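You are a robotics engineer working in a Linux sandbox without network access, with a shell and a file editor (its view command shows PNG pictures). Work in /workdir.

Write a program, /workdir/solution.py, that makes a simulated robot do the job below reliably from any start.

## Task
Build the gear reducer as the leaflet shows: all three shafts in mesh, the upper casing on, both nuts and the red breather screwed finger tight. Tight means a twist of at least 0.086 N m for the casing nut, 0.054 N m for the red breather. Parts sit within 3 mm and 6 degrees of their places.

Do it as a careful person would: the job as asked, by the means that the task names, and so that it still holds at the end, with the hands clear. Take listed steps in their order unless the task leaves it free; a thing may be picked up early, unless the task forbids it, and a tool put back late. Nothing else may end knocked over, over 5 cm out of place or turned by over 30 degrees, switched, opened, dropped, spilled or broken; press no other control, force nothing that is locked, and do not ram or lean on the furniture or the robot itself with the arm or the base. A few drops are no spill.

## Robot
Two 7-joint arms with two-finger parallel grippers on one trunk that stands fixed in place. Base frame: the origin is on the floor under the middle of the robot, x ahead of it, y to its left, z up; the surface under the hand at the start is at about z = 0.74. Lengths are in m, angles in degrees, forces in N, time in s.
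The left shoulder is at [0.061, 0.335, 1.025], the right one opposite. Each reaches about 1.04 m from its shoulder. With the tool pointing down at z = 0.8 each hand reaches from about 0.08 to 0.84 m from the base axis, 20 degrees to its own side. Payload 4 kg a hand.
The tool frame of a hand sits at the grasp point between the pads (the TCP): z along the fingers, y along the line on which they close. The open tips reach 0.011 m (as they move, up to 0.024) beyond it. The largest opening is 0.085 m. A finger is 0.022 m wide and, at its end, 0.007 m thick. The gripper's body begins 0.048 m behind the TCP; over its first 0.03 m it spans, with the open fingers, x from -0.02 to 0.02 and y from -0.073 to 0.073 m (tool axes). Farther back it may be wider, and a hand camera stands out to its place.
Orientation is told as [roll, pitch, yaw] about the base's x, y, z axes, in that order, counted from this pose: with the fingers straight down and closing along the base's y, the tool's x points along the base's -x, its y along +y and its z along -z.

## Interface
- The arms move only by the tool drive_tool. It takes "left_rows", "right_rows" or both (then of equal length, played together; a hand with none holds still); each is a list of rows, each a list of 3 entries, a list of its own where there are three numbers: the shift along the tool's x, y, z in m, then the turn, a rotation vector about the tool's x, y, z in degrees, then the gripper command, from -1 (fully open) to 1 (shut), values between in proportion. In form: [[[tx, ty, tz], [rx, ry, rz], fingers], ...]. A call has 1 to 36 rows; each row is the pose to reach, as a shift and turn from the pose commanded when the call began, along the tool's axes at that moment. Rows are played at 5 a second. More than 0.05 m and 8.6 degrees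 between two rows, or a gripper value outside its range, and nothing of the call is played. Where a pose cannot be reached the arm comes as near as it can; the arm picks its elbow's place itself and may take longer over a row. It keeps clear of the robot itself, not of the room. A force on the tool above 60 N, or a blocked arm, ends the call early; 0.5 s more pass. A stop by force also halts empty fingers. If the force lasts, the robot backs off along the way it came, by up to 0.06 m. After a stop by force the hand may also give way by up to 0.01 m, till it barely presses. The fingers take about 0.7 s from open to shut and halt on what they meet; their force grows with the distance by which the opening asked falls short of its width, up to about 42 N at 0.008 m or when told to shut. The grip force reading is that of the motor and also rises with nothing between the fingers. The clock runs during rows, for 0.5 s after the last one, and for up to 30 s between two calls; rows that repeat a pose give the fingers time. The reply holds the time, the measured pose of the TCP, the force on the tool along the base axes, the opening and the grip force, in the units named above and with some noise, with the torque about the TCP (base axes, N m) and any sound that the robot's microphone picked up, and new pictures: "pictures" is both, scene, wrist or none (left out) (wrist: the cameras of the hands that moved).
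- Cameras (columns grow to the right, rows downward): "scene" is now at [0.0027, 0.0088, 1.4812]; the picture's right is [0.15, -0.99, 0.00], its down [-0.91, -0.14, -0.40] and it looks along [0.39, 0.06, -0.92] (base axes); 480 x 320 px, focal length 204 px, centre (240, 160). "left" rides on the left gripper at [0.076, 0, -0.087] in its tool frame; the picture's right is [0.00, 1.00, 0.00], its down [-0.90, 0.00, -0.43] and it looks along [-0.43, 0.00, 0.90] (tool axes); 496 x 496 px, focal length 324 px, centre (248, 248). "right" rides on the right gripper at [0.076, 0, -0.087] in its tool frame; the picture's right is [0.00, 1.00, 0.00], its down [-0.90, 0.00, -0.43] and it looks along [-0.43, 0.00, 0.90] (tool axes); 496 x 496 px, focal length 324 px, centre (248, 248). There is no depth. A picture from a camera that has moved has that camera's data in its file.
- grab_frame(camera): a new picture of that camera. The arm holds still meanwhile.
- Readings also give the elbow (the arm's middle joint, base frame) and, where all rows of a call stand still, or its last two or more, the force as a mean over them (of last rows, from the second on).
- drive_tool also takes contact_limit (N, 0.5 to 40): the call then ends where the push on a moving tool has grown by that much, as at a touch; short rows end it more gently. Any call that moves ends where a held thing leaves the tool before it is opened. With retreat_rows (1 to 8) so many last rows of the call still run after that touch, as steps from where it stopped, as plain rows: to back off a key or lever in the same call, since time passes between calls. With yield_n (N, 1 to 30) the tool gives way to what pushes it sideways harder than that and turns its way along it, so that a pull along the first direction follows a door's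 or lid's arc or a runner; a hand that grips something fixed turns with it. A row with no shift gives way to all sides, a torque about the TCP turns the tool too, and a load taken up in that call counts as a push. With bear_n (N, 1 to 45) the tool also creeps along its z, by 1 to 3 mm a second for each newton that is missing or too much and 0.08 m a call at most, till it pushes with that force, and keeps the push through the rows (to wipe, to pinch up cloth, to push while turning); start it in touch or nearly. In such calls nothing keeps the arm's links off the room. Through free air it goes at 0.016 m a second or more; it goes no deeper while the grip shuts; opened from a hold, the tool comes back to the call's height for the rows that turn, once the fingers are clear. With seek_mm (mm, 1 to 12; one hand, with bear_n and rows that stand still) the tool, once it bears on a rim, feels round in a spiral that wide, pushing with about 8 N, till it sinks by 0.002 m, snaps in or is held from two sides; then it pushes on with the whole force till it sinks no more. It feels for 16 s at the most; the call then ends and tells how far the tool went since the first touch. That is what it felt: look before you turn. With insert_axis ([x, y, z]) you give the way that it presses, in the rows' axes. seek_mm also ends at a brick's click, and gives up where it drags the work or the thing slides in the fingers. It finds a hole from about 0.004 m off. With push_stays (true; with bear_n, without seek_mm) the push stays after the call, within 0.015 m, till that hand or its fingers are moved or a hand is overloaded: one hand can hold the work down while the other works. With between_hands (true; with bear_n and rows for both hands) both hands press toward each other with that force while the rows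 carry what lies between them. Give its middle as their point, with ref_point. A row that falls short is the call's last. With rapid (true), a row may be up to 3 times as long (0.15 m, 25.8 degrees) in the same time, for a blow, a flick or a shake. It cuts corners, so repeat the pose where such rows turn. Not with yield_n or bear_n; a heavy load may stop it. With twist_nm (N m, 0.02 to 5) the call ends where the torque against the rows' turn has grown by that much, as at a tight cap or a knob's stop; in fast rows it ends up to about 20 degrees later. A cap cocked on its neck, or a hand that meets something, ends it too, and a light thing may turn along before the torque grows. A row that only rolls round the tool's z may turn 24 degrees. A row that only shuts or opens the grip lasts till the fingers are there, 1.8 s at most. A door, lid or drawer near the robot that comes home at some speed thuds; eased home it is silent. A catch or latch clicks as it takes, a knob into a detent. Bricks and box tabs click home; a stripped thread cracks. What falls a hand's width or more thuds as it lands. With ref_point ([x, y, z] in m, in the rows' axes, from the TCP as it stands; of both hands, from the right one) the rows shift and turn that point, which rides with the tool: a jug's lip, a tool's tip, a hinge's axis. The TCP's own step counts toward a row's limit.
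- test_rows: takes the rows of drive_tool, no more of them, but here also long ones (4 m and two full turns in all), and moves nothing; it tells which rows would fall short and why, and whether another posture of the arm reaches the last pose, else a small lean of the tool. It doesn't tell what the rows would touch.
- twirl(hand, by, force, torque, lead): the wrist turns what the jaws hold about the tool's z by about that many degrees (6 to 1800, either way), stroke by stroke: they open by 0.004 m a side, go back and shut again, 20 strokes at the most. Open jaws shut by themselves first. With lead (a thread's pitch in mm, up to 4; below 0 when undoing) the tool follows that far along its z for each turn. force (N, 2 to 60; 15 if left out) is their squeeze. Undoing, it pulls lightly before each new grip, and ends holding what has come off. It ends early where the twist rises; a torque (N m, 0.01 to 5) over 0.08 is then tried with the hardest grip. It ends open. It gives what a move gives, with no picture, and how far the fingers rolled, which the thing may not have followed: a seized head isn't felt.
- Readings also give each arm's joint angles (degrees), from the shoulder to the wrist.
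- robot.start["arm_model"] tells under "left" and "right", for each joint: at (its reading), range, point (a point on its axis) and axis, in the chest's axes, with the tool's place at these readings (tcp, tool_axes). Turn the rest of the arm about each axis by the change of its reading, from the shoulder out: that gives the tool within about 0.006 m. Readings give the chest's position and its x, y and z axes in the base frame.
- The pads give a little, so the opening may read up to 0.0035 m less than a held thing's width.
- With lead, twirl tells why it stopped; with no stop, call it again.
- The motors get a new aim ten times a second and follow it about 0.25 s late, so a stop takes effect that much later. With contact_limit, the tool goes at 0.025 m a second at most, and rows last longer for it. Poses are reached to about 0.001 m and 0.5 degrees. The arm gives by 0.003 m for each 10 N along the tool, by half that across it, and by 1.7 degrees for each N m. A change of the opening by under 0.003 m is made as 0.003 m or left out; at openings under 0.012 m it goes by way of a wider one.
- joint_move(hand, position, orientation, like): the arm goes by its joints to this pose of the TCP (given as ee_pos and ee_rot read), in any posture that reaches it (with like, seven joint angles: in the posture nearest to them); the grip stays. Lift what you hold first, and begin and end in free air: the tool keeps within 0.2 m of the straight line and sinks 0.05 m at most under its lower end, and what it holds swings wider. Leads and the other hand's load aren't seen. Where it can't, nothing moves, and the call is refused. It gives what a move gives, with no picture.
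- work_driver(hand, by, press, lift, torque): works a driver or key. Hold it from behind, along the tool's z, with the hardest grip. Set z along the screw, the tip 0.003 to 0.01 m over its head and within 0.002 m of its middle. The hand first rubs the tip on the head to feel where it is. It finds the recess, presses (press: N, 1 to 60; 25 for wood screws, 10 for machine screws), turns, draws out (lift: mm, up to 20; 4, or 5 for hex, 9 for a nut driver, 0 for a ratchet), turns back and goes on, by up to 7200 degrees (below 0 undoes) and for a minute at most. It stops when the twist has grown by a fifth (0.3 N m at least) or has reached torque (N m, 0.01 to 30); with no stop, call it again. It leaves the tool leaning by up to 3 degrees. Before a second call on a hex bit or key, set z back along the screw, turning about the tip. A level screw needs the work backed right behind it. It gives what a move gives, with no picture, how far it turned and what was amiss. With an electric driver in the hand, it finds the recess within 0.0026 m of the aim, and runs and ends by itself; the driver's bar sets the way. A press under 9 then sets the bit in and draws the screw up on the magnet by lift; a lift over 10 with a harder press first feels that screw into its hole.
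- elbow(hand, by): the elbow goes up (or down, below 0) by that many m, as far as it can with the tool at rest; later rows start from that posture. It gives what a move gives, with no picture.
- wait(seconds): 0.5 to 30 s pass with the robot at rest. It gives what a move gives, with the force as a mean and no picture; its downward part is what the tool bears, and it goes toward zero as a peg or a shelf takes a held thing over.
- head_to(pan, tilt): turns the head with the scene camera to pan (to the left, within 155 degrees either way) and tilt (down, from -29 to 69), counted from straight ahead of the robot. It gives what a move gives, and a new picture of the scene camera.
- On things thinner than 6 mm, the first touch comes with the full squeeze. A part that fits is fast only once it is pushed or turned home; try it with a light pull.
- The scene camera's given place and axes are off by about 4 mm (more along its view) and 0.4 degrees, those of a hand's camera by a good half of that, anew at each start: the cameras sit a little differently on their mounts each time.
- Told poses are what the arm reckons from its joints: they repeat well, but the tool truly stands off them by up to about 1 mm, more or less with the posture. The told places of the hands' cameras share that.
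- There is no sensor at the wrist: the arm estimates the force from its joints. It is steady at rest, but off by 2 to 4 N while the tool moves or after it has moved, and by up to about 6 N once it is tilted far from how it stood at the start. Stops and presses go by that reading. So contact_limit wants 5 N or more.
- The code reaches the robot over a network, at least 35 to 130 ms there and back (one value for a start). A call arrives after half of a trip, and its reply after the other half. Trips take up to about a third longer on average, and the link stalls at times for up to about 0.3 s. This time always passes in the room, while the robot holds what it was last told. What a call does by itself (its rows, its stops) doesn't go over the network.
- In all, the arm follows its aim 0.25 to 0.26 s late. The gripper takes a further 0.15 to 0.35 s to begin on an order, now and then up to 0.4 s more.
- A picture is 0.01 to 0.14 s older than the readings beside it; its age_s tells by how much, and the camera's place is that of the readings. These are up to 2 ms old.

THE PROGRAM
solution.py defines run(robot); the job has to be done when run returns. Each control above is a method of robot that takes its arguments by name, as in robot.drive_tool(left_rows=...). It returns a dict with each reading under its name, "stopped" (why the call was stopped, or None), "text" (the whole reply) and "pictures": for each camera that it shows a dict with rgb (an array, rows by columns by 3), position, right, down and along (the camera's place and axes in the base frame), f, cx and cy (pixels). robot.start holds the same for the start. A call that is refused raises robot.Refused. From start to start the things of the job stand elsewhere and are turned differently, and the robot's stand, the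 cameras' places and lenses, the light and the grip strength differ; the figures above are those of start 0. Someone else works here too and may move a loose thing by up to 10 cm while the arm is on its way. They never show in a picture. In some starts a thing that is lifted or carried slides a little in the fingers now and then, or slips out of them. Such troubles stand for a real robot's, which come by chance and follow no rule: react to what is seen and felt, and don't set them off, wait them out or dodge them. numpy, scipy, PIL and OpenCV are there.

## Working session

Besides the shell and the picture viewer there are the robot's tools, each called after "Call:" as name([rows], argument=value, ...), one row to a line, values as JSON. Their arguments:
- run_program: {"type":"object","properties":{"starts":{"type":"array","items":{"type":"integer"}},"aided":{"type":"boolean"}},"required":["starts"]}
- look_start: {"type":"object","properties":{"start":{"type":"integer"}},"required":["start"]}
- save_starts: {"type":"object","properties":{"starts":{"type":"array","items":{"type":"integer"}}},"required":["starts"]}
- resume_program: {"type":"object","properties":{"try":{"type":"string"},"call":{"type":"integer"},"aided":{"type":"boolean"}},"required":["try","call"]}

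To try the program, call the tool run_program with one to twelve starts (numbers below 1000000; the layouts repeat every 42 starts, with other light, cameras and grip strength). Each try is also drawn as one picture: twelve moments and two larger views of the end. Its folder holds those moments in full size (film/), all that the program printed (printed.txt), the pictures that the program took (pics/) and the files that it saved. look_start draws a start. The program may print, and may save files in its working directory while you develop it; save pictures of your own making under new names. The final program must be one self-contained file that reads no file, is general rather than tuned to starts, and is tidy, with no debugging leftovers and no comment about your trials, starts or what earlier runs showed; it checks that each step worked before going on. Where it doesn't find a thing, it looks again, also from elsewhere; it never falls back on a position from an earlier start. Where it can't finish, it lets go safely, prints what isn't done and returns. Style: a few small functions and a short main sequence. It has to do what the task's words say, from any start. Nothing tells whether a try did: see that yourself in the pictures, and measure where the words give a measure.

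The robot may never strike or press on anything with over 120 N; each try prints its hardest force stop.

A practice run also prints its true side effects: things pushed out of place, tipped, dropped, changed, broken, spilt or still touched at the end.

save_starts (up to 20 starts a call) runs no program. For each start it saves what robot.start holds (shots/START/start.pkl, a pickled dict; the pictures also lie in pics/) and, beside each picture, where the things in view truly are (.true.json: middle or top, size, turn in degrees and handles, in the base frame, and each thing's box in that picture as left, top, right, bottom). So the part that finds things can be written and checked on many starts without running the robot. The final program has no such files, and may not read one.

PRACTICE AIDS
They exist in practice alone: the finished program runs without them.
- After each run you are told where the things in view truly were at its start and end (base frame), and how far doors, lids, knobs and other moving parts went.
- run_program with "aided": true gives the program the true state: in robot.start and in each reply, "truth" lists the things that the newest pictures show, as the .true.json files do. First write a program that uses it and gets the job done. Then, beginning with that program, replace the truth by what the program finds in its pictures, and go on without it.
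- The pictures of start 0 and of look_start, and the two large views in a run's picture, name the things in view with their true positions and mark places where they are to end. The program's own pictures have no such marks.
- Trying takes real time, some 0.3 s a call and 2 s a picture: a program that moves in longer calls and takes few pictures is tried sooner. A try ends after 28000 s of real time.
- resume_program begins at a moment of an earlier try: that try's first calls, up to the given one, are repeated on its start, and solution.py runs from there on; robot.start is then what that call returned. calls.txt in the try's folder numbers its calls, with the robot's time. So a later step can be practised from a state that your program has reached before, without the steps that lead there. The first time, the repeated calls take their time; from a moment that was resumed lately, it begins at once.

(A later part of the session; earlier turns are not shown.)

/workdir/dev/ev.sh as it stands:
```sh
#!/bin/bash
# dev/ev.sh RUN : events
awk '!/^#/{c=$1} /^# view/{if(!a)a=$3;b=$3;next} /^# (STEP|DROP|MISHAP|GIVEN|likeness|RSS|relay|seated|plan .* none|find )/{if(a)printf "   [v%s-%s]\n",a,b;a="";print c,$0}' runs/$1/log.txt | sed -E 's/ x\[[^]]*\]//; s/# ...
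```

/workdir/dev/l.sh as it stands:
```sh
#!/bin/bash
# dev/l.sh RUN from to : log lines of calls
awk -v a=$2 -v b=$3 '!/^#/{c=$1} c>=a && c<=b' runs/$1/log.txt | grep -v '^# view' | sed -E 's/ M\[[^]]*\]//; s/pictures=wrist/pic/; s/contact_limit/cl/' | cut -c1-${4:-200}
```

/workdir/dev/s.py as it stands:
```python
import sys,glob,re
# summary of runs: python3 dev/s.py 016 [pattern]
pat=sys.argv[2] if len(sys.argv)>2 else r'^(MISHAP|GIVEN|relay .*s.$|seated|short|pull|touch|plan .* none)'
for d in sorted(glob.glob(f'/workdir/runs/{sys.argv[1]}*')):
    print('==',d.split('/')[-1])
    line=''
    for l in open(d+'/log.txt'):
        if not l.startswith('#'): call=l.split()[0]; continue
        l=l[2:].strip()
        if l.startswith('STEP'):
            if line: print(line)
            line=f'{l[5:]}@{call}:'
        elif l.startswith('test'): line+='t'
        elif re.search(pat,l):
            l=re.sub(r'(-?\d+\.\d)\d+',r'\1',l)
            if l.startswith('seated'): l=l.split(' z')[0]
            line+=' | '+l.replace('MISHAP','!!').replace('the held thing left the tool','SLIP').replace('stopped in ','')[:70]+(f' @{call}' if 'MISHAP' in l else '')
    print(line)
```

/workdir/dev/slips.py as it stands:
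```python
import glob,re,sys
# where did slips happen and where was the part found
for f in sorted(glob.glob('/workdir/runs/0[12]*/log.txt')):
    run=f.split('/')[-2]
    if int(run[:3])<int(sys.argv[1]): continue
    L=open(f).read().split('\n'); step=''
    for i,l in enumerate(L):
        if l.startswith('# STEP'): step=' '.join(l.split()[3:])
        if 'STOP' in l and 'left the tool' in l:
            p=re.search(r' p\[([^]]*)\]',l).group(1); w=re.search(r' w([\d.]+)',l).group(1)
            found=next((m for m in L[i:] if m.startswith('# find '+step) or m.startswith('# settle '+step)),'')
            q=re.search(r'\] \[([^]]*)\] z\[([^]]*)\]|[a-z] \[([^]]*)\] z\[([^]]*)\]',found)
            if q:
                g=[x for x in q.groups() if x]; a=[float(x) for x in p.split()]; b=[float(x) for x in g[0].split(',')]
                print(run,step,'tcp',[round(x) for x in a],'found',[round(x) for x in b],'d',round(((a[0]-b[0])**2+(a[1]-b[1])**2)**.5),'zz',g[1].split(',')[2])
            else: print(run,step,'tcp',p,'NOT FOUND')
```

Call:
run_program(starts=[65,67,68,69,70,71], aided=true)

```text
start 65: the program ran to its end; ended at 1433 s after 567 calls; force stops 0; side effects: none; picture: runs/029_start65/film.png
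truly, at the start (base frame, m): output shaft middle [0.329, -0.081, 0.762], turned 22.0 degrees; countershaft middle [0.658, 0.27, 0.772], turned 124.0 degrees; pinion shaft middle [0.426, 0.279, 0.782], turned -68.0 degrees; upper casing middle [0.627, -0.119, 0.764], turned 64.0 degrees; casing nut middle [0.344, -0.216, 0.745], turned -33.0 degrees; casing nut middle [0.318, -0.027, 0.745], turned -160.0 degrees; red breather middle [0.305, -0.306, 0.75], turned -11.0 degrees; plug block middle [0.445, -0.38, 0.746], turned -90.0 degrees; shaft rest middle [0.467, 0.212, 0.758], turned -68.0 degrees
truly, at the end (base frame, m): upper casing middle [0.48, -0.058, 0.818], turned -90.0 degrees; plug block middle [0.447, -0.379, 0.746], turned -90.0 degrees
the countershaft is not where it was
the right arm: stopped in row 8 (right hand): the held thing left the tool
The gear reducer is built.

start 67: the program ran to its end; ended at 1243 s after 460 calls; force stops 0; side effects: none; picture: runs/029_start67/film.png
truly, at the start (base frame, m): output shaft middle [0.616, 0.329, 0.762], turned 135.0 degrees; countershaft middle [0.317, 0.118, 0.766], turned -162.0 degrees; pinion shaft middle [0.392, 0.487, 0.782], turned -73.0 degrees; upper casing middle [0.631, 0.02, 0.764], turned 92.0 degrees; casing nut middle [0.636, 0.185, 0.745], turned -75.0 degrees; shaft rest middle [0.428, 0.416, 0.758], turned -73.0 degrees; plug block middle [0.445, -0.23, 0.746], turned -90.0 degrees
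truly, at the end (base frame, m): upper casing middle [0.479, 0.092, 0.818], turned -90.0 degrees; red breather middle [0.479, 0.078, 0.848], turned -59.0 degrees; shaft rest middle [0.428, 0.417, 0.758], turned -73.0 degrees
the casing nut is not where it was
The gear reducer is built.

start 68: the program ran to its end; ended at 2194 s after 823 calls; force stops 0; side effects: none; picture: runs/029_start68/film.png
truly, at the start (base frame, m): output shaft middle [0.621, 0.137, 0.762], turned 116.0 degrees; countershaft middle [0.476, 0.406, 0.772], turned -84.0 degrees; pinion shaft middle [0.508, 0.317, 0.782], turned -87.0 degrees; upper casing middle [0.658, -0.218, 0.764], turned 64.0 degrees; casing nut middle [0.422, 0.108, 0.745], turned -10.0 degrees; casing nut middle [0.629, 0.06, 0.745], turned 27.0 degrees; red breather middle [0.608, -0.369, 0.75], turned -24.0 degrees; shaft rest middle [0.526, 0.24, 0.758], turned -87.0 degrees; plug block middle [0.495, -0.38, 0.746], turned -90.0 degrees
truly, at the end (base frame, m): output shaft middle [0.545, -0.095, 0.794], turned -90.0 degrees; pinion shaft middle [0.517, -0.005, 0.794], turned -90.0 degrees; upper casing middle [0.53, -0.058, 0.818], turned -90.0 degrees; casing nut middle [0.53, 0.042, 0.821], turned 56.0 degrees; red breather middle [0.53, -0.072, 0.848], turned -127.0 degrees; plug block middle [0.495, -0.38, 0.746], turned -90.0 degrees
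the left arm: stopped in row 5 (left hand): the held thing left the tool
the output shaft has shifted in the fingers
the left arm: stopped in row 12 (left hand): the held thing left the tool
the casing nut does not get tight
the right arm: stopped in row 4 (right hand): the held thing left the tool
The gear reducer is built.

start 69: the program ran to its end; ended at 1328 s after 506 calls; force stops 0; side effects: none; picture: runs/029_start69/film.png
truly, at the start (base frame, m): output shaft middle [0.606, 0.114, 0.762], turned 31.0 degrees; countershaft middle [0.662, -0.095, 0.772], turned 180.0 degrees; pinion shaft middle [0.404, 0.284, 0.782], turned -102.0 degrees; upper casing middle [0.64, -0.3, 0.764], turned -95.0 degrees; casing nut middle [0.375, -0.339, 0.745], turned 95.0 degrees; casing nut middle [0.607, -0.022, 0.745], turned 141.0 degrees; red breather middle [0.551, -0.257, 0.75], turned 145.0 degrees; plug block middle [0.445, -0.38, 0.746], turned -90.0 degrees; shaft rest middle [0.401, 0.205, 0.758], turned -102.0 degrees
truly, at the end (base frame, m): upper casing middle [0.48, -0.058, 0.818], turned -90.0 degrees; red breather middle [0.48, -0.072, 0.848], turned -120.0 degrees; plug block middle [0.446, -0.38, 0.746], turned -90.0 degrees
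the red breather would not go down into its place
The gear reducer is built.

start 70: the program ran to its end; ended at 1296 s after 480 calls; force stops 0; side effects: none; picture: runs/029_start70/film.png
truly, at the start (base frame, m): output shaft middle [0.544, 0.061, 0.768], turned 155.0 degrees; countershaft middle [0.364, 0.088, 0.772], turned -73.0 degrees; pinion shaft middle [0.457, 0.332, 0.782], turned -61.0 degrees; upper casing middle [0.605, -0.318, 0.764], turned 140.0 degrees; casing nut middle [0.575, -0.115, 0.745], turned 49.0 degrees; casing nut middle [0.43, -0.308, 0.745], turned 103.0 degrees; red breather middle [0.597, -0.035, 0.75], turned 56.0 degrees; shaft rest middle [0.507, 0.27, 0.758], turned -61.0 degrees; plug block middle [0.445, -0.38, 0.746], turned -90.0 degrees; leaflet middle [0.775, 0.038, 0.873], turned -91.0 degrees
truly, at the end (base frame, m): upper casing middle [0.48, -0.058, 0.818], turned -90.0 degrees; red breather middle [0.48, -0.072, 0.848], turned -120.0 degrees; plug block middle [0.445, -0.38, 0.746], turned -90.0 degrees; shaft rest middle [0.507, 0.27, 0.758], turned -61.0 degrees
the countershaft is not where it was
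The gear reducer is built.

start 71: the program ran to its end; ended at 1441 s after 569 calls; force stops 0; side effects: none; picture: runs/029_start71/film.png
truly, at the start (base frame, m): output shaft middle [0.667, 0.137, 0.762], turned -16.0 degrees; countershaft middle [0.438, 0.292, 0.772], turned -79.0 degrees; pinion shaft middle [0.599, 0.386, 0.782], turned -93.0 degrees; upper casing middle [0.676, -0.126, 0.764], turned 92.0 degrees; casing nut middle [0.338, -0.217, 0.745], turned 48.0 degrees; casing nut middle [0.458, -0.183, 0.745], turned 22.0 degrees; red breather middle [0.416, -0.031, 0.75], turned -87.0 degrees; shaft rest middle [0.609, 0.307, 0.758], turned -93.0 degrees; plug block middle [0.495, -0.28, 0.746], turned -90.0 degrees
truly, at the end (base frame, m): upper casing middle [0.53, 0.042, 0.818], turned -90.0 degrees; red breather middle [0.53, 0.028, 0.848], turned -57.0 degrees; plug block middle [0.495, -0.28, 0.746], turned -90.0 degrees
the left arm: stopped in row 34 (left hand): the held thing left the tool
the left arm: stopped in row 6 (left hand): the held thing left the tool
The gear reducer is built.
```

```bash
cd /workdir; cp -r src dev/src_029; python3 dev/s.py 029 '^(MISHAP|GIVEN|relay .*s.$|plan .* none)' | grep '!!\|==\|none\|relay\|:t'; python3 dev/slips.py 029; dev/ev.sh 029_start68 | cut -c1-140 | head -60
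```

```text
== 029_start65
3 countershaft@126: | !! the countershaft is not where it was @133
9 red breather@378: | !! the right arm: row 8 (right hand): SLIP @427
== 029_start67
5 upper casing@187:tt
6 casing nut@219: | !! the casing nut is not where it was @228
== 029_start68
2 output shaft@96: | !! the left arm: row 5 (left hand): SLIP @113
3 output shaft@113: | !! the output shaft has shifted in the fingers @191
4 output shaft@191: | !! the left arm: row 12 (left hand): SLIP @273
9 casing nut@460: | !! the casing nut does not get tight @513
10 casing nut@513: | !! the right arm: row 4 (right hand): SLIP @588
== 029_start69
8 red breather@315: | !! the red breather would not go down into its place @361
== 029_start70
3 countershaft@126: | !! the countershaft is not where it was @132
9 red breather@378: | plan red breather none | relay red breather [8.3s]
== 029_start71
3 countershaft@124: | !! the left arm: row 34 (left hand): SLIP @141
4 countershaft@141: | plan countershaft none | relay countershaft [5.4s]
8 casing nut@360: | !! the left arm: row 6 (left hand): SLIP @378
10 red breather@488:t
029_start65 red breather tcp [528, -366, 787] found [520, -373, 751] d 10 zz  0.046
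029_start68 output shaft tcp [665, 144, 804] found [655, 149, 769] d 11 zz  0.415
029_start68 output shaft tcp [647, 140, 806] found [633, 162, 770] d 26 zz  0.424
029_start68 output shaft tcp [700, 122, 814] found [688, 122, 769] d 12 zz  0.416
029_start68 casing nut tcp [530, -157, 857] found [530, -158, 820] d 1 zz  1.0
029_start71 countershaft tcp [709, 207, 811] found [677, 230, 767] d 39 zz  0.552
029_start71 casing nut tcp [420, -217, 781] found [361, -220, 745] d 60 zz  0.997
96 STEP 2 output shaft
   [v31-34]
113 MISHAP the left arm: stopped in row 5 (left hand): the held thing left the tool
113 STEP 3 output shaft
   [v35-52]
174 likeness output shaft [0.39, 0.0]
174 find output shaft [654.8, 148.6, 768.8] z[0.634, 0.653, 0.415] [17.3s]
   [v53-56]
191 MISHAP the output shaft has shifted in the fingers
191 STEP 4 output shaft
   [v57-74]
255 likeness output shaft [0.4, 0.0]
255 find output shaft [633.4, 162.5, 769.6] z[0.633, 0.648, 0.424] [17.9s]
   [v75-78]
273 MISHAP the left arm: stopped in row 12 (left hand): the held thing left the tool
273 STEP 5 output shaft
   [v79-96]
334 likeness output shaft [0.36, 0.0]
334 find output shaft [688.1, 122.1, 769.0] z[-0.206, 0.886, 0.416] [16.7s]
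   [v97-103]
365 seated [0.0, -0.2, -0.3] z[0.005, 0.009, 1.0]
365 STEP 6 countershaft
   [v104-110]
396 seated [0.1, 0.2, -0.4] z[0.004, 0.008, 1.0]
396 seated [-0.9, 0.3, 0.1] z[-0.004, -0.001, 1.0]
396 STEP 7 pinion shaft
   [v111-117]
427 seated [0.4, 0.2, -0.3] z[0.001, 0.016, 1.0]
427 seated [-0.6, -0.8, -0.0] z[-0.001, -0.0, 1.0]
427 seated [-0.2, 0.3, 0.5] z[-0.007, -0.01, 1.0]
427 STEP 8 upper casing
   [v118-124]
460 seated [0.2, 0.4, -0.0] z[-0.003, -0.002, 1.0]
460 STEP 9 casing nut
   [v125-129]
513 MISHAP the casing nut does not get tight
513 STEP 10 casing nut
   [v130-150]
588 MISHAP the right arm: stopped in row 4 (right hand): the held thing left the tool
588 STEP 11 casing nut
   [v151-173]
684 seated [0.5, 0.4, 0.8] z[-0.0, 0.0, 1.0]
684 STEP 12 casing nut
   [v174-180]
743 seated [-0.5, -1.3, -0.7] z[0.0, 0.0, 1.0]
743 STEP 13 red breather
   [v181-194]
820 seated [-0.0, 0.1, 1.4] z[0.0, 0.0, 1.0]
823 RSS 412
```

```bash
cd /workdir && dev/l.sh 029_start68 472 515 215 | sed -E 's/ q\[[^]]*\]//' | cut -c1-215
```

```text
472 833.0 l D 1 pic p[629.0 59.6 812.0] r[-0.1 -0.3 -92.9] F[-0.2 -1.0 0.7] w85.2 g0.0   
# reach_for NUT v[127] [629.0, 59.2, 744.9] z[0.0, -0.001, 1.0] x[0.459, -0.889, -0.001] moved [0.2, -0.2, 0.1] [0.0, 0.0, 0.0] s[0.67]
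473 835.0 l D 3 p[629.2 59.1 812.0] r[-0.2 0.1 -92.8] F[-0.1 -1.5 2.1] w28.5 g0.0   
474 836.0 l D 2 p[628.9 59.6 787.3] r[-0.1 0.1 -92.8] F[0.1 -2.6 0.6] w28.5 g0.1   
475 838.0 l D 7 cl=10 p[628.9 59.3 767.1] r[-0.2 0.0 -92.8] F[0.9 -3.1 2.0] w28.5 g0.1   
476 839.5 l D 3 p[628.9 59.3 767.1] r[0.3 0.1 -92.8] F[0.7 -2.9 1.5] w16.8 g20.0   
477 840.9 l D 4 p[628.9 59.5 781.4] r[0.4 0.1 -92.8] F[1.5 -2.3 0.7] w16.8 g19.8   
478 841.7 l D 1 pic p[628.8 59.5 781.1] r[0.3 0.1 -92.8] F[1.5 -2.3 0.7] w16.8 g20.3   
# check_load NUT v[128] [628.9, 59.2, 759.0] z[0.0, 0.007, 1.0] x[0.46, -0.888, 0.006] moved [0.1, -0.2, 0.0] [-0.4, -0.0, 0.1] s[0.48]
480 849.2 l D 25 p[530.0 -158.5 870.8] r[-0.2 0.1 -153.0] F[0.9 -4.2 -1.1] w16.8 g20.1   
# carry  [1.8s]
481 849.9 l D 1 pic p[530.2 -158.5 870.7] r[-0.2 0.1 -153.0] F[1.0 -4.2 -1.0] w16.8 g19.9   
# check_load NUT v[129] [529.9, -158.5, 848.6] z[0.016, 0.003, 1.0] x[-0.538, -0.843, 0.011] moved [0.0, 0.1, 0.0] [-0.4, 0.4, 0.2] s[0.49]
# true_up UPPER v[129] [530.2, -58.3, 794.6] z[-0.0, -0.0, 1.0] x[-0.006, -1.0, -0.0] moved [0.0, 0.1, 0.6] [0.0, -0.0, -0.0] s[0.59]
482 851.6 l D 5 p[530.4 -159.2 856.1] r[-0.2 0.1 -153.0] F[0.0 -1.2 1.5] w16.8 g20.0   
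483 853.4 l D 6 cl=7 p[529.9 -158.5 851.1] r[-0.1 0.2 -153.0] F[0.7 -1.9 6.2] w16.8 g19.7   
# touch -1.610542667271675
484 858.0 l D 16 bear_n=5 p[529.4 -158.7 850.1] r[-0.2 -0.1 57.2] F[0.5 1.0 6.0] w17.1 g19.9   
# turned -2.610542667271676
485 860.5 l D 7 cl=6 p[529.4 -158.7 850.1] r[-0.1 0.0 57.3] F[1.4 -0.2 0.6] w17.1 g19.9 STOP stopped in row 7 (left hand): the force on the tool changed by as much as was asked
# pull 6.000000000000005
486 861.7 l D 2 p[529.4 -158.7 850.1] r[-0.1 0.0 56.8] F[1.2 -1.8 1.7] w17.1 g19.4   
487 863.2 l D 3 p[529.4 -158.7 850.2] r[-0.1 0.0 56.8] F[1.2 -2.0 2.4] w28.5 g0.0   
488 864.2 l D 2 p[529.5 -158.7 851.4] r[-0.1 0.0 56.8] F[0.5 -1.8 3.0] w28.5 g0.0   
489 909.9 l twirl hand=left by=540 lead=1.5 torque=0.22 force=20 p[529.6 -158.1 849.7] r[-0.6 -0.2 56.7] F[1.0 -2.1 0.6] w26.4 g0.0  540.0 
490 911.1 l D 3 p[529.6 -158.1 849.7] r[-0.6 -0.2 56.7] F[1.0 -2.1 0.6] w26.4 g0.2   
491 912.0 l D 2 p[529.7 -159.1 848.4] r[0.1 0.3 56.7] F[0.0 -2.8 0.1] w26.4 g0.1   
492 957.1 l twirl hand=left by=540 lead=1.5 torque=0.22 force=20 p[529.9 -158.4 846.0] r[0.3 -0.5 56.5] F[0.7 -2.0 1.9] w26.4 g0.0  540.0 
493 958.3 l D 3 p[529.9 -158.4 845.9] r[0.3 -0.5 56.5] F[0.6 -2.0 1.9] w26.4 g0.0   
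494 959.3 l D 2 p[529.4 -158.2 846.6] r[-0.1 0.2 56.4] F[1.1 0.1 2.1] w26.4 g0.0   
495 1004.7 l twirl hand=left by=540 lead=1.5 torque=0.22 force=20 p[529.6 -158.1 843.8] r[-0.3 -0.1 56.7] F[1.5 -0.5 0.3] w26.4 g0.0  540.0 
496 1005.9 l D 3 p[529.6 -158.1 843.8] r[-0.3 -0.1 56.7] F[1.5 -0.5 0.3] w26.4 g0.0   
497 1006.9 l D 2 p[529.7 -159.2 844.9] r[0.2 0.1 56.7] F[0.1 -2.5 1.0] w26.4 g0.0   
498 1034.4 l twirl hand=left by=540 lead=1.5 torque=0.22 force=20 p[529.8 -158.2 844.9] r[0.7 0.0 94.9] F[0.8 -1.3 1.1] w26.7 g0.1 STOP the twist at the wrist rose to the torque
499 1035.6 l D 3 p[529.8 -158.2 844.9] r[0.7 0.0 94.9] F[0.7 -1.4 1.1] w26.7 g0.1   
500 1036.6 l D 2 p[529.4 -158.5 843.3] r[0.1 0.1 94.9] F[1.4 -2.3 1.5] w26.7 g0.0   
501 1056.0 l twirl hand=left by=180 lead=1.5 torque=0.22 force=20 p[529.4 -156.8 842.9] r[-0.3 -0.3 94.7] F[0.2 -2.2 2.8] w28.8 g0.0  180.0 
502 1057.2 l D 3 p[529.4 -156.9 843.0] r[-0.3 -0.3 94.7] F[0.2 -2.3 2.8] w28.8 g0.0   
503 1058.1 l D 2 p[529.5 -158.6 843.0] r[0.2 0.1 94.7] F[0.5 -2.5 2.2] w28.8 g0.0   
504 1078.2 l twirl hand=left by=180 lead=1.5 torque=0.22 force=20 p[529.0 -158.2 843.0] r[0.1 0.0 95.3] F[0.2 -2.7 0.4] w28.8 g0.1  180.0 
505 1079.4 l D 3 p[529.0 -158.2 843.1] r[0.1 0.0 95.3] F[0.1 -2.6 0.4] w28.8 g0.0   
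506 1080.4 l D 2 p[529.0 -158.2 843.0] r[0.1 0.0 95.3] F[0.1 -2.7 0.4] w28.8 g0.0   
507 1099.7 l twirl hand=left by=180 lead=1.5 torque=0.22 force=20 p[529.6 -158.0 842.7] r[-0.2 -0.1 95.6] F[1.2 -2.5 -0.6] w28.8 g0.0  180.0 
508 1100.8 l D 3 p[529.5 -158.0 842.7] r[-0.2 -0.1 95.6] F[1.2 -2.5 -0.6] w28.8 g0.0   
509 1101.8 l D 2 p[529.7 -158.6 842.4] r[-0.2 -0.1 95.6] F[2.4 -1.5 -0.1] w28.8 g0.1   
510 1121.4 l twirl hand=left by=180 lead=1.5 torque=0.22 force=20 p[529.9 -158.7 842.2] r[-0.1 -0.3 95.9] F[1.0 -2.2 1.6] w28.5 g0.0  180.0 
511 1122.6 l D 3 p[529.9 -158.7 842.2] r[-0.1 -0.3 95.9] F[1.0 -2.1 1.7] w28.5 g0.1   
512 1123.5 l D 2 p[528.7 -158.7 843.6] r[-0.1 0.2 95.9] F[0.5 -3.3 0.3] w28.8 g0.0   
513 1143.4 l twirl hand=left by=180 lead=1.5 torque=0.22 force=20 p[529.5 -158.9 842.9] r[-0.4 0.0 95.9] F[-1.1 -3.3 0.6] w28.5 g0.1  180.0 
# MISHAP the casing nut does not get tight
# ENDED 9 call 513 cpu 3
# STEP 10 casing nut
514 1144.5 l wait seconds=0.5 p[529.5 -158.9 842.8] r[-0.4 0.0 95.9] F[-1.1 -3.2 0.6] w28.5 g0.2   
515 1146.3 l D 3 p[529.5 -158.9 842.8] r[-0.4 0.0 95.9] F[-1.0 -3.2 0.6] w39.3 g0.1   
```

```bash
cd /workdir && dev/l.sh 029_start68 574 590 235 | sed -E 's/ q\[[^]]*\]//' | cut -c1-215;  dev/l.sh 029_start68 650 684 235 | sed -E 's/ q\[[^]]*\]//' | cut -c1-200 | grep -v "pic p"
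```

```text
575 1228.9 r D 12 p[529.3 -201.6 902.4] r[0.2 34.9 -89.7] F[-0.2 1.3 -0.1] w84.9 g0.0   
576 1229.7 r D 1 pic p[529.3 -201.7 902.3] r[0.1 34.9 -89.7] F[-0.2 1.2 -0.1] w84.9 g0.0   
578 1231.8 r D 7 p[529.3 -153.7 914.0] r[0.2 4.8 -89.9] F[0.2 1.2 -1.2] w84.9 g0.1   
579 1232.5 r D 1 pic p[529.2 -153.8 914.0] r[0.1 4.8 -89.9] F[0.2 1.2 -1.2] w84.9 g0.2   
# settle casing nut v[148, 149] [529.8, -158.3, 820.5] z[0.0, 0.0, 1.0] x[0.299, 0.954, -0.0] moved [0.1, 0.0, -0.0] s[0.71, 0.7]
# plan casing nut right grip [529.8, -158.3, 842.5] z[0.0, 0.0, -1.0] x[-0.954, 0.299, 0.0] to [529.6, -158.3, 852.5] z[-0.0, -0.0, -1.0] x[0.505, 0.863, -0.0]
581 1237.8 r D 13 p[530.0 -158.6 886.9] r[-0.1 0.1 -17.3] F[0.4 0.5 0.2] w84.9 g0.0   
582 1239.5 r elbow hand=right by=0.2 p[530.0 -158.7 887.1] r[-0.1 0.1 -17.4] F[-0.2 0.5 -0.3] w84.9 g0.1   
583 1240.3 r D 1 pic p[530.1 -158.6 887.0] r[-0.1 0.1 -17.4] F[-0.2 0.5 -0.3] w84.9 g0.1   
# reach_for NUT v[150] [530.0, -157.8, 820.6] z[-0.0, 0.006, 1.0] x[0.287, 0.958, -0.006] moved [0.2, 0.5, 0.1] [-0.3, -0.0, 0.7] s[0.61]
584 1242.3 r D 3 p[530.0 -158.7 887.0] r[-0.1 0.1 -17.4] F[-0.2 0.5 -0.3] w27.9 g0.0   
585 1243.2 r D 2 p[529.4 -157.4 862.6] r[-0.5 -0.2 -16.9] F[1.0 0.5 -0.6] w27.9 g0.2   
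586 1245.2 r D 7 cl=10 p[530.1 -157.5 842.7] r[-0.5 -0.2 -16.9] F[-0.8 0.0 -0.3] w27.6 g0.1   
587 1246.8 r D 3 p[529.8 -157.9 842.8] r[-0.2 -0.1 -16.9] F[-1.0 -1.9 -1.3] w17.1 g20.0   
588 1248.0 r D 4 p[530.0 -156.9 856.8] r[-0.2 -0.1 -16.8] F[0.5 1.8 -0.9] w0.0 g16.3 STOP stopped in row 4 (right hand): the held thing left the tool; the commanded pose is now the measured one  
# MISHAP the right arm: stopped in row 4 (right hand): the held thing left the tool
# ENDED 10 call 588 cpu 6
# STEP 11 casing nut
589 1249.1 r wait seconds=0.5 p[530.0 -157.2 856.8] r[-0.1 -0.1 -16.9] F[0.5 1.8 -0.4] w0.0 g15.9   
590 1250.7 r D 3 p[530.0 -157.2 856.7] r[-0.1 -0.1 -16.9] F[0.5 1.7 -0.4] w10.8 g0.1   
650 1328.6 r D 14 p[529.1 -203.4 904.1] r[-0.2 35.2 -90.0] F[-0.3 0.2 -1.8] w85.2 g0.1   
653 1331.5 r D 7 p[529.2 -155.5 915.5] r[-0.1 5.1 -90.2] F[-0.2 0.0 -1.2] w85.2 g0.1   
# settle casing nut v[169, 170] [529.8, -158.2, 820.5] z[0.0, 0.0, 1.0] x[-0.974, -0.225, 0.0] moved [0.4, -0.0, -0.5] s[0.7, 0.69]
# plan casing nut right grip [529.8, -158.2, 842.5] z[0.0, 0.0, -1.0] x[-0.225, 0.974, 0.0] to [529.8, -158.2, 842.5] z[0.0, 0.0, -1.0] x[-0.225, 0.974, -0.0]
656 1334.5 r D 6 p[529.8 -158.6 887.3] r[0.0 0.0 -76.9] F[0.3 1.0 -0.2] w85.2 g0.1   
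# reach_for NUT v[171] [530.0, -158.2, 820.5] z[0.008, 0.003, 1.0] x[-0.971, -0.24, 0.009] moved [0.2, 0.1, 0.0] [-0.1, 0.5, 0.9] s[0.6]
658 1337.3 r D 3 p[529.8 -158.6 887.6] r[0.0 0.0 -76.9] F[0.4 1.1 -0.2] w27.6 g0.0   
659 1338.3 r D 2 p[530.6 -158.4 862.4] r[-0.4 0.1 -75.9] F[0.0 0.4 -1.6] w27.6 g0.0   
660 1340.3 r D 7 cl=10 p[530.3 -158.3 842.6] r[-0.5 0.1 -76.0] F[0.7 2.0 0.3] w27.6 g0.0   
661 1341.4 r D 3 p[530.5 -158.2 843.0] r[-0.4 0.1 -76.0] F[0.7 1.9 0.3] w27.6 g0.0   
662 1342.4 r D 2 p[530.7 -158.2 842.7] r[0.1 0.0 -76.0] F[0.5 1.5 -2.0] w27.6 g0.0   
663 1401.2 r twirl hand=right by=540 lead=1.5 torque=0.22 force=20 p[529.6 -157.5 842.0] r[-0.4 0.2 91.3] F[2.0 1.3 -0.4] w26.7 g0.0  540.0 
664 1402.4 r D 3 p[529.6 -157.5 842.0] r[-0.4 0.2 91.3] F[2.0 1.4 -0.4] w26.7 g0.1   
665 1403.4 r D 2 p[530.4 -158.8 844.1] r[0.1 0.1 91.3] F[1.2 2.3 -1.2] w26.7 g0.0   
666 1448.5 r twirl hand=right by=540 lead=1.5 torque=0.22 force=20 p[530.3 -157.7 844.2] r[-0.2 0.0 36.6] F[0.2 1.7 -0.8] w28.8 g0.1 STOP the twist at the wrist rose to the torque asked for 220.
667 1449.7 r D 3 p[530.3 -157.7 844.2] r[-0.2 0.0 36.6] F[0.1 1.6 -0.7] w28.8 g0.0   
668 1450.7 r D 2 p[530.0 -158.7 843.2] r[-0.2 0.0 36.6] F[0.1 2.3 -1.3] w28.8 g0.0   
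669 1488.0 r twirl hand=right by=180 lead=1.5 torque=0.22 force=20 p[529.7 -158.5 843.5] r[-0.2 -0.4 80.0] F[0.5 1.1 -1.4] w27.6 g0.2  180.0 
670 1489.2 r D 3 p[529.7 -158.5 843.5] r[-0.2 -0.4 80.0] F[0.5 1.0 -1.4] w27.6 g0.1   
671 1490.1 r D 2 p[531.1 -158.6 843.6] r[0.2 0.2 80.0] F[0.8 1.2 -2.5] w27.6 g0.1   
672 1527.2 r twirl hand=right by=180 lead=1.5 torque=0.22 force=20 p[530.2 -158.5 843.7] r[0.1 -0.3 123.6] F[-0.1 1.4 -2.1] w29.7 g0.0  180.0 
673 1528.3 r D 3 p[530.2 -158.5 843.7] r[0.1 -0.3 123.6] F[0.0 1.3 -2.1] w29.7 g0.1   
674 1529.3 r D 2 p[530.2 -157.2 842.6] r[0.1 -0.3 123.6] F[0.7 0.8 -1.3] w29.7 g0.1   
675 1541.3 r twirl hand=right by=180 lead=1.5 torque=0.22 force=20 p[530.0 -158.2 842.6] r[0.1 -0.3 95.7] F[0.9 3.4 -0.1] w30.0 g0.1 STOP the twist at the wrist rose to the torque asked for 22.0 
676 1542.9 r D 3 p[530.0 -158.2 842.6] r[0.1 -0.3 95.7] F[0.9 3.4 -0.2] w40.8 g0.0   
677 1544.2 r D 4 p[529.9 -158.1 887.6] r[0.1 -0.3 95.7] F[0.6 1.4 -1.6] w40.8 g0.0   
679 1550.6 r D 25 p[530.4 -198.6 902.3] r[-11.4 29.0 -112.3] F[2.2 1.3 -3.3] w84.9 g0.0   
680 1552.2 r D 5 p[529.9 -202.9 904.7] r[0.0 35.0 -90.1] F[1.1 0.6 -1.7] w84.9 g0.0   
683 1555.1 r D 7 p[530.1 -155.9 916.0] r[0.0 5.0 -90.1] F[-1.3 1.2 -0.7] w84.9 g0.0   
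# settle casing nut v[172, 173] [529.9, -158.5, 820.8] z[0.0, -0.0, 1.0] x[-0.988, -0.154, 0.0] moved [-0.1, -0.3, -0.7] s[0.71, 0.69]
# true_up UPPER v[172, 173] [530.3, -58.0, 793.0] z[-0.0, -0.0, 1.0] x[-0.007, -1.0, -0.0] moved [0.1, 0.3, -1.6] [0.0, -0.0, -0.1] s[0.62, 0.59]
# seated [0.5, 0.4, 0.8] z[-0.0, 0.0, 1.0] x[0.161, -0.987, 0.0]
# DONE 11 call 684 cpu 5
# STEP 12 casing nut
```

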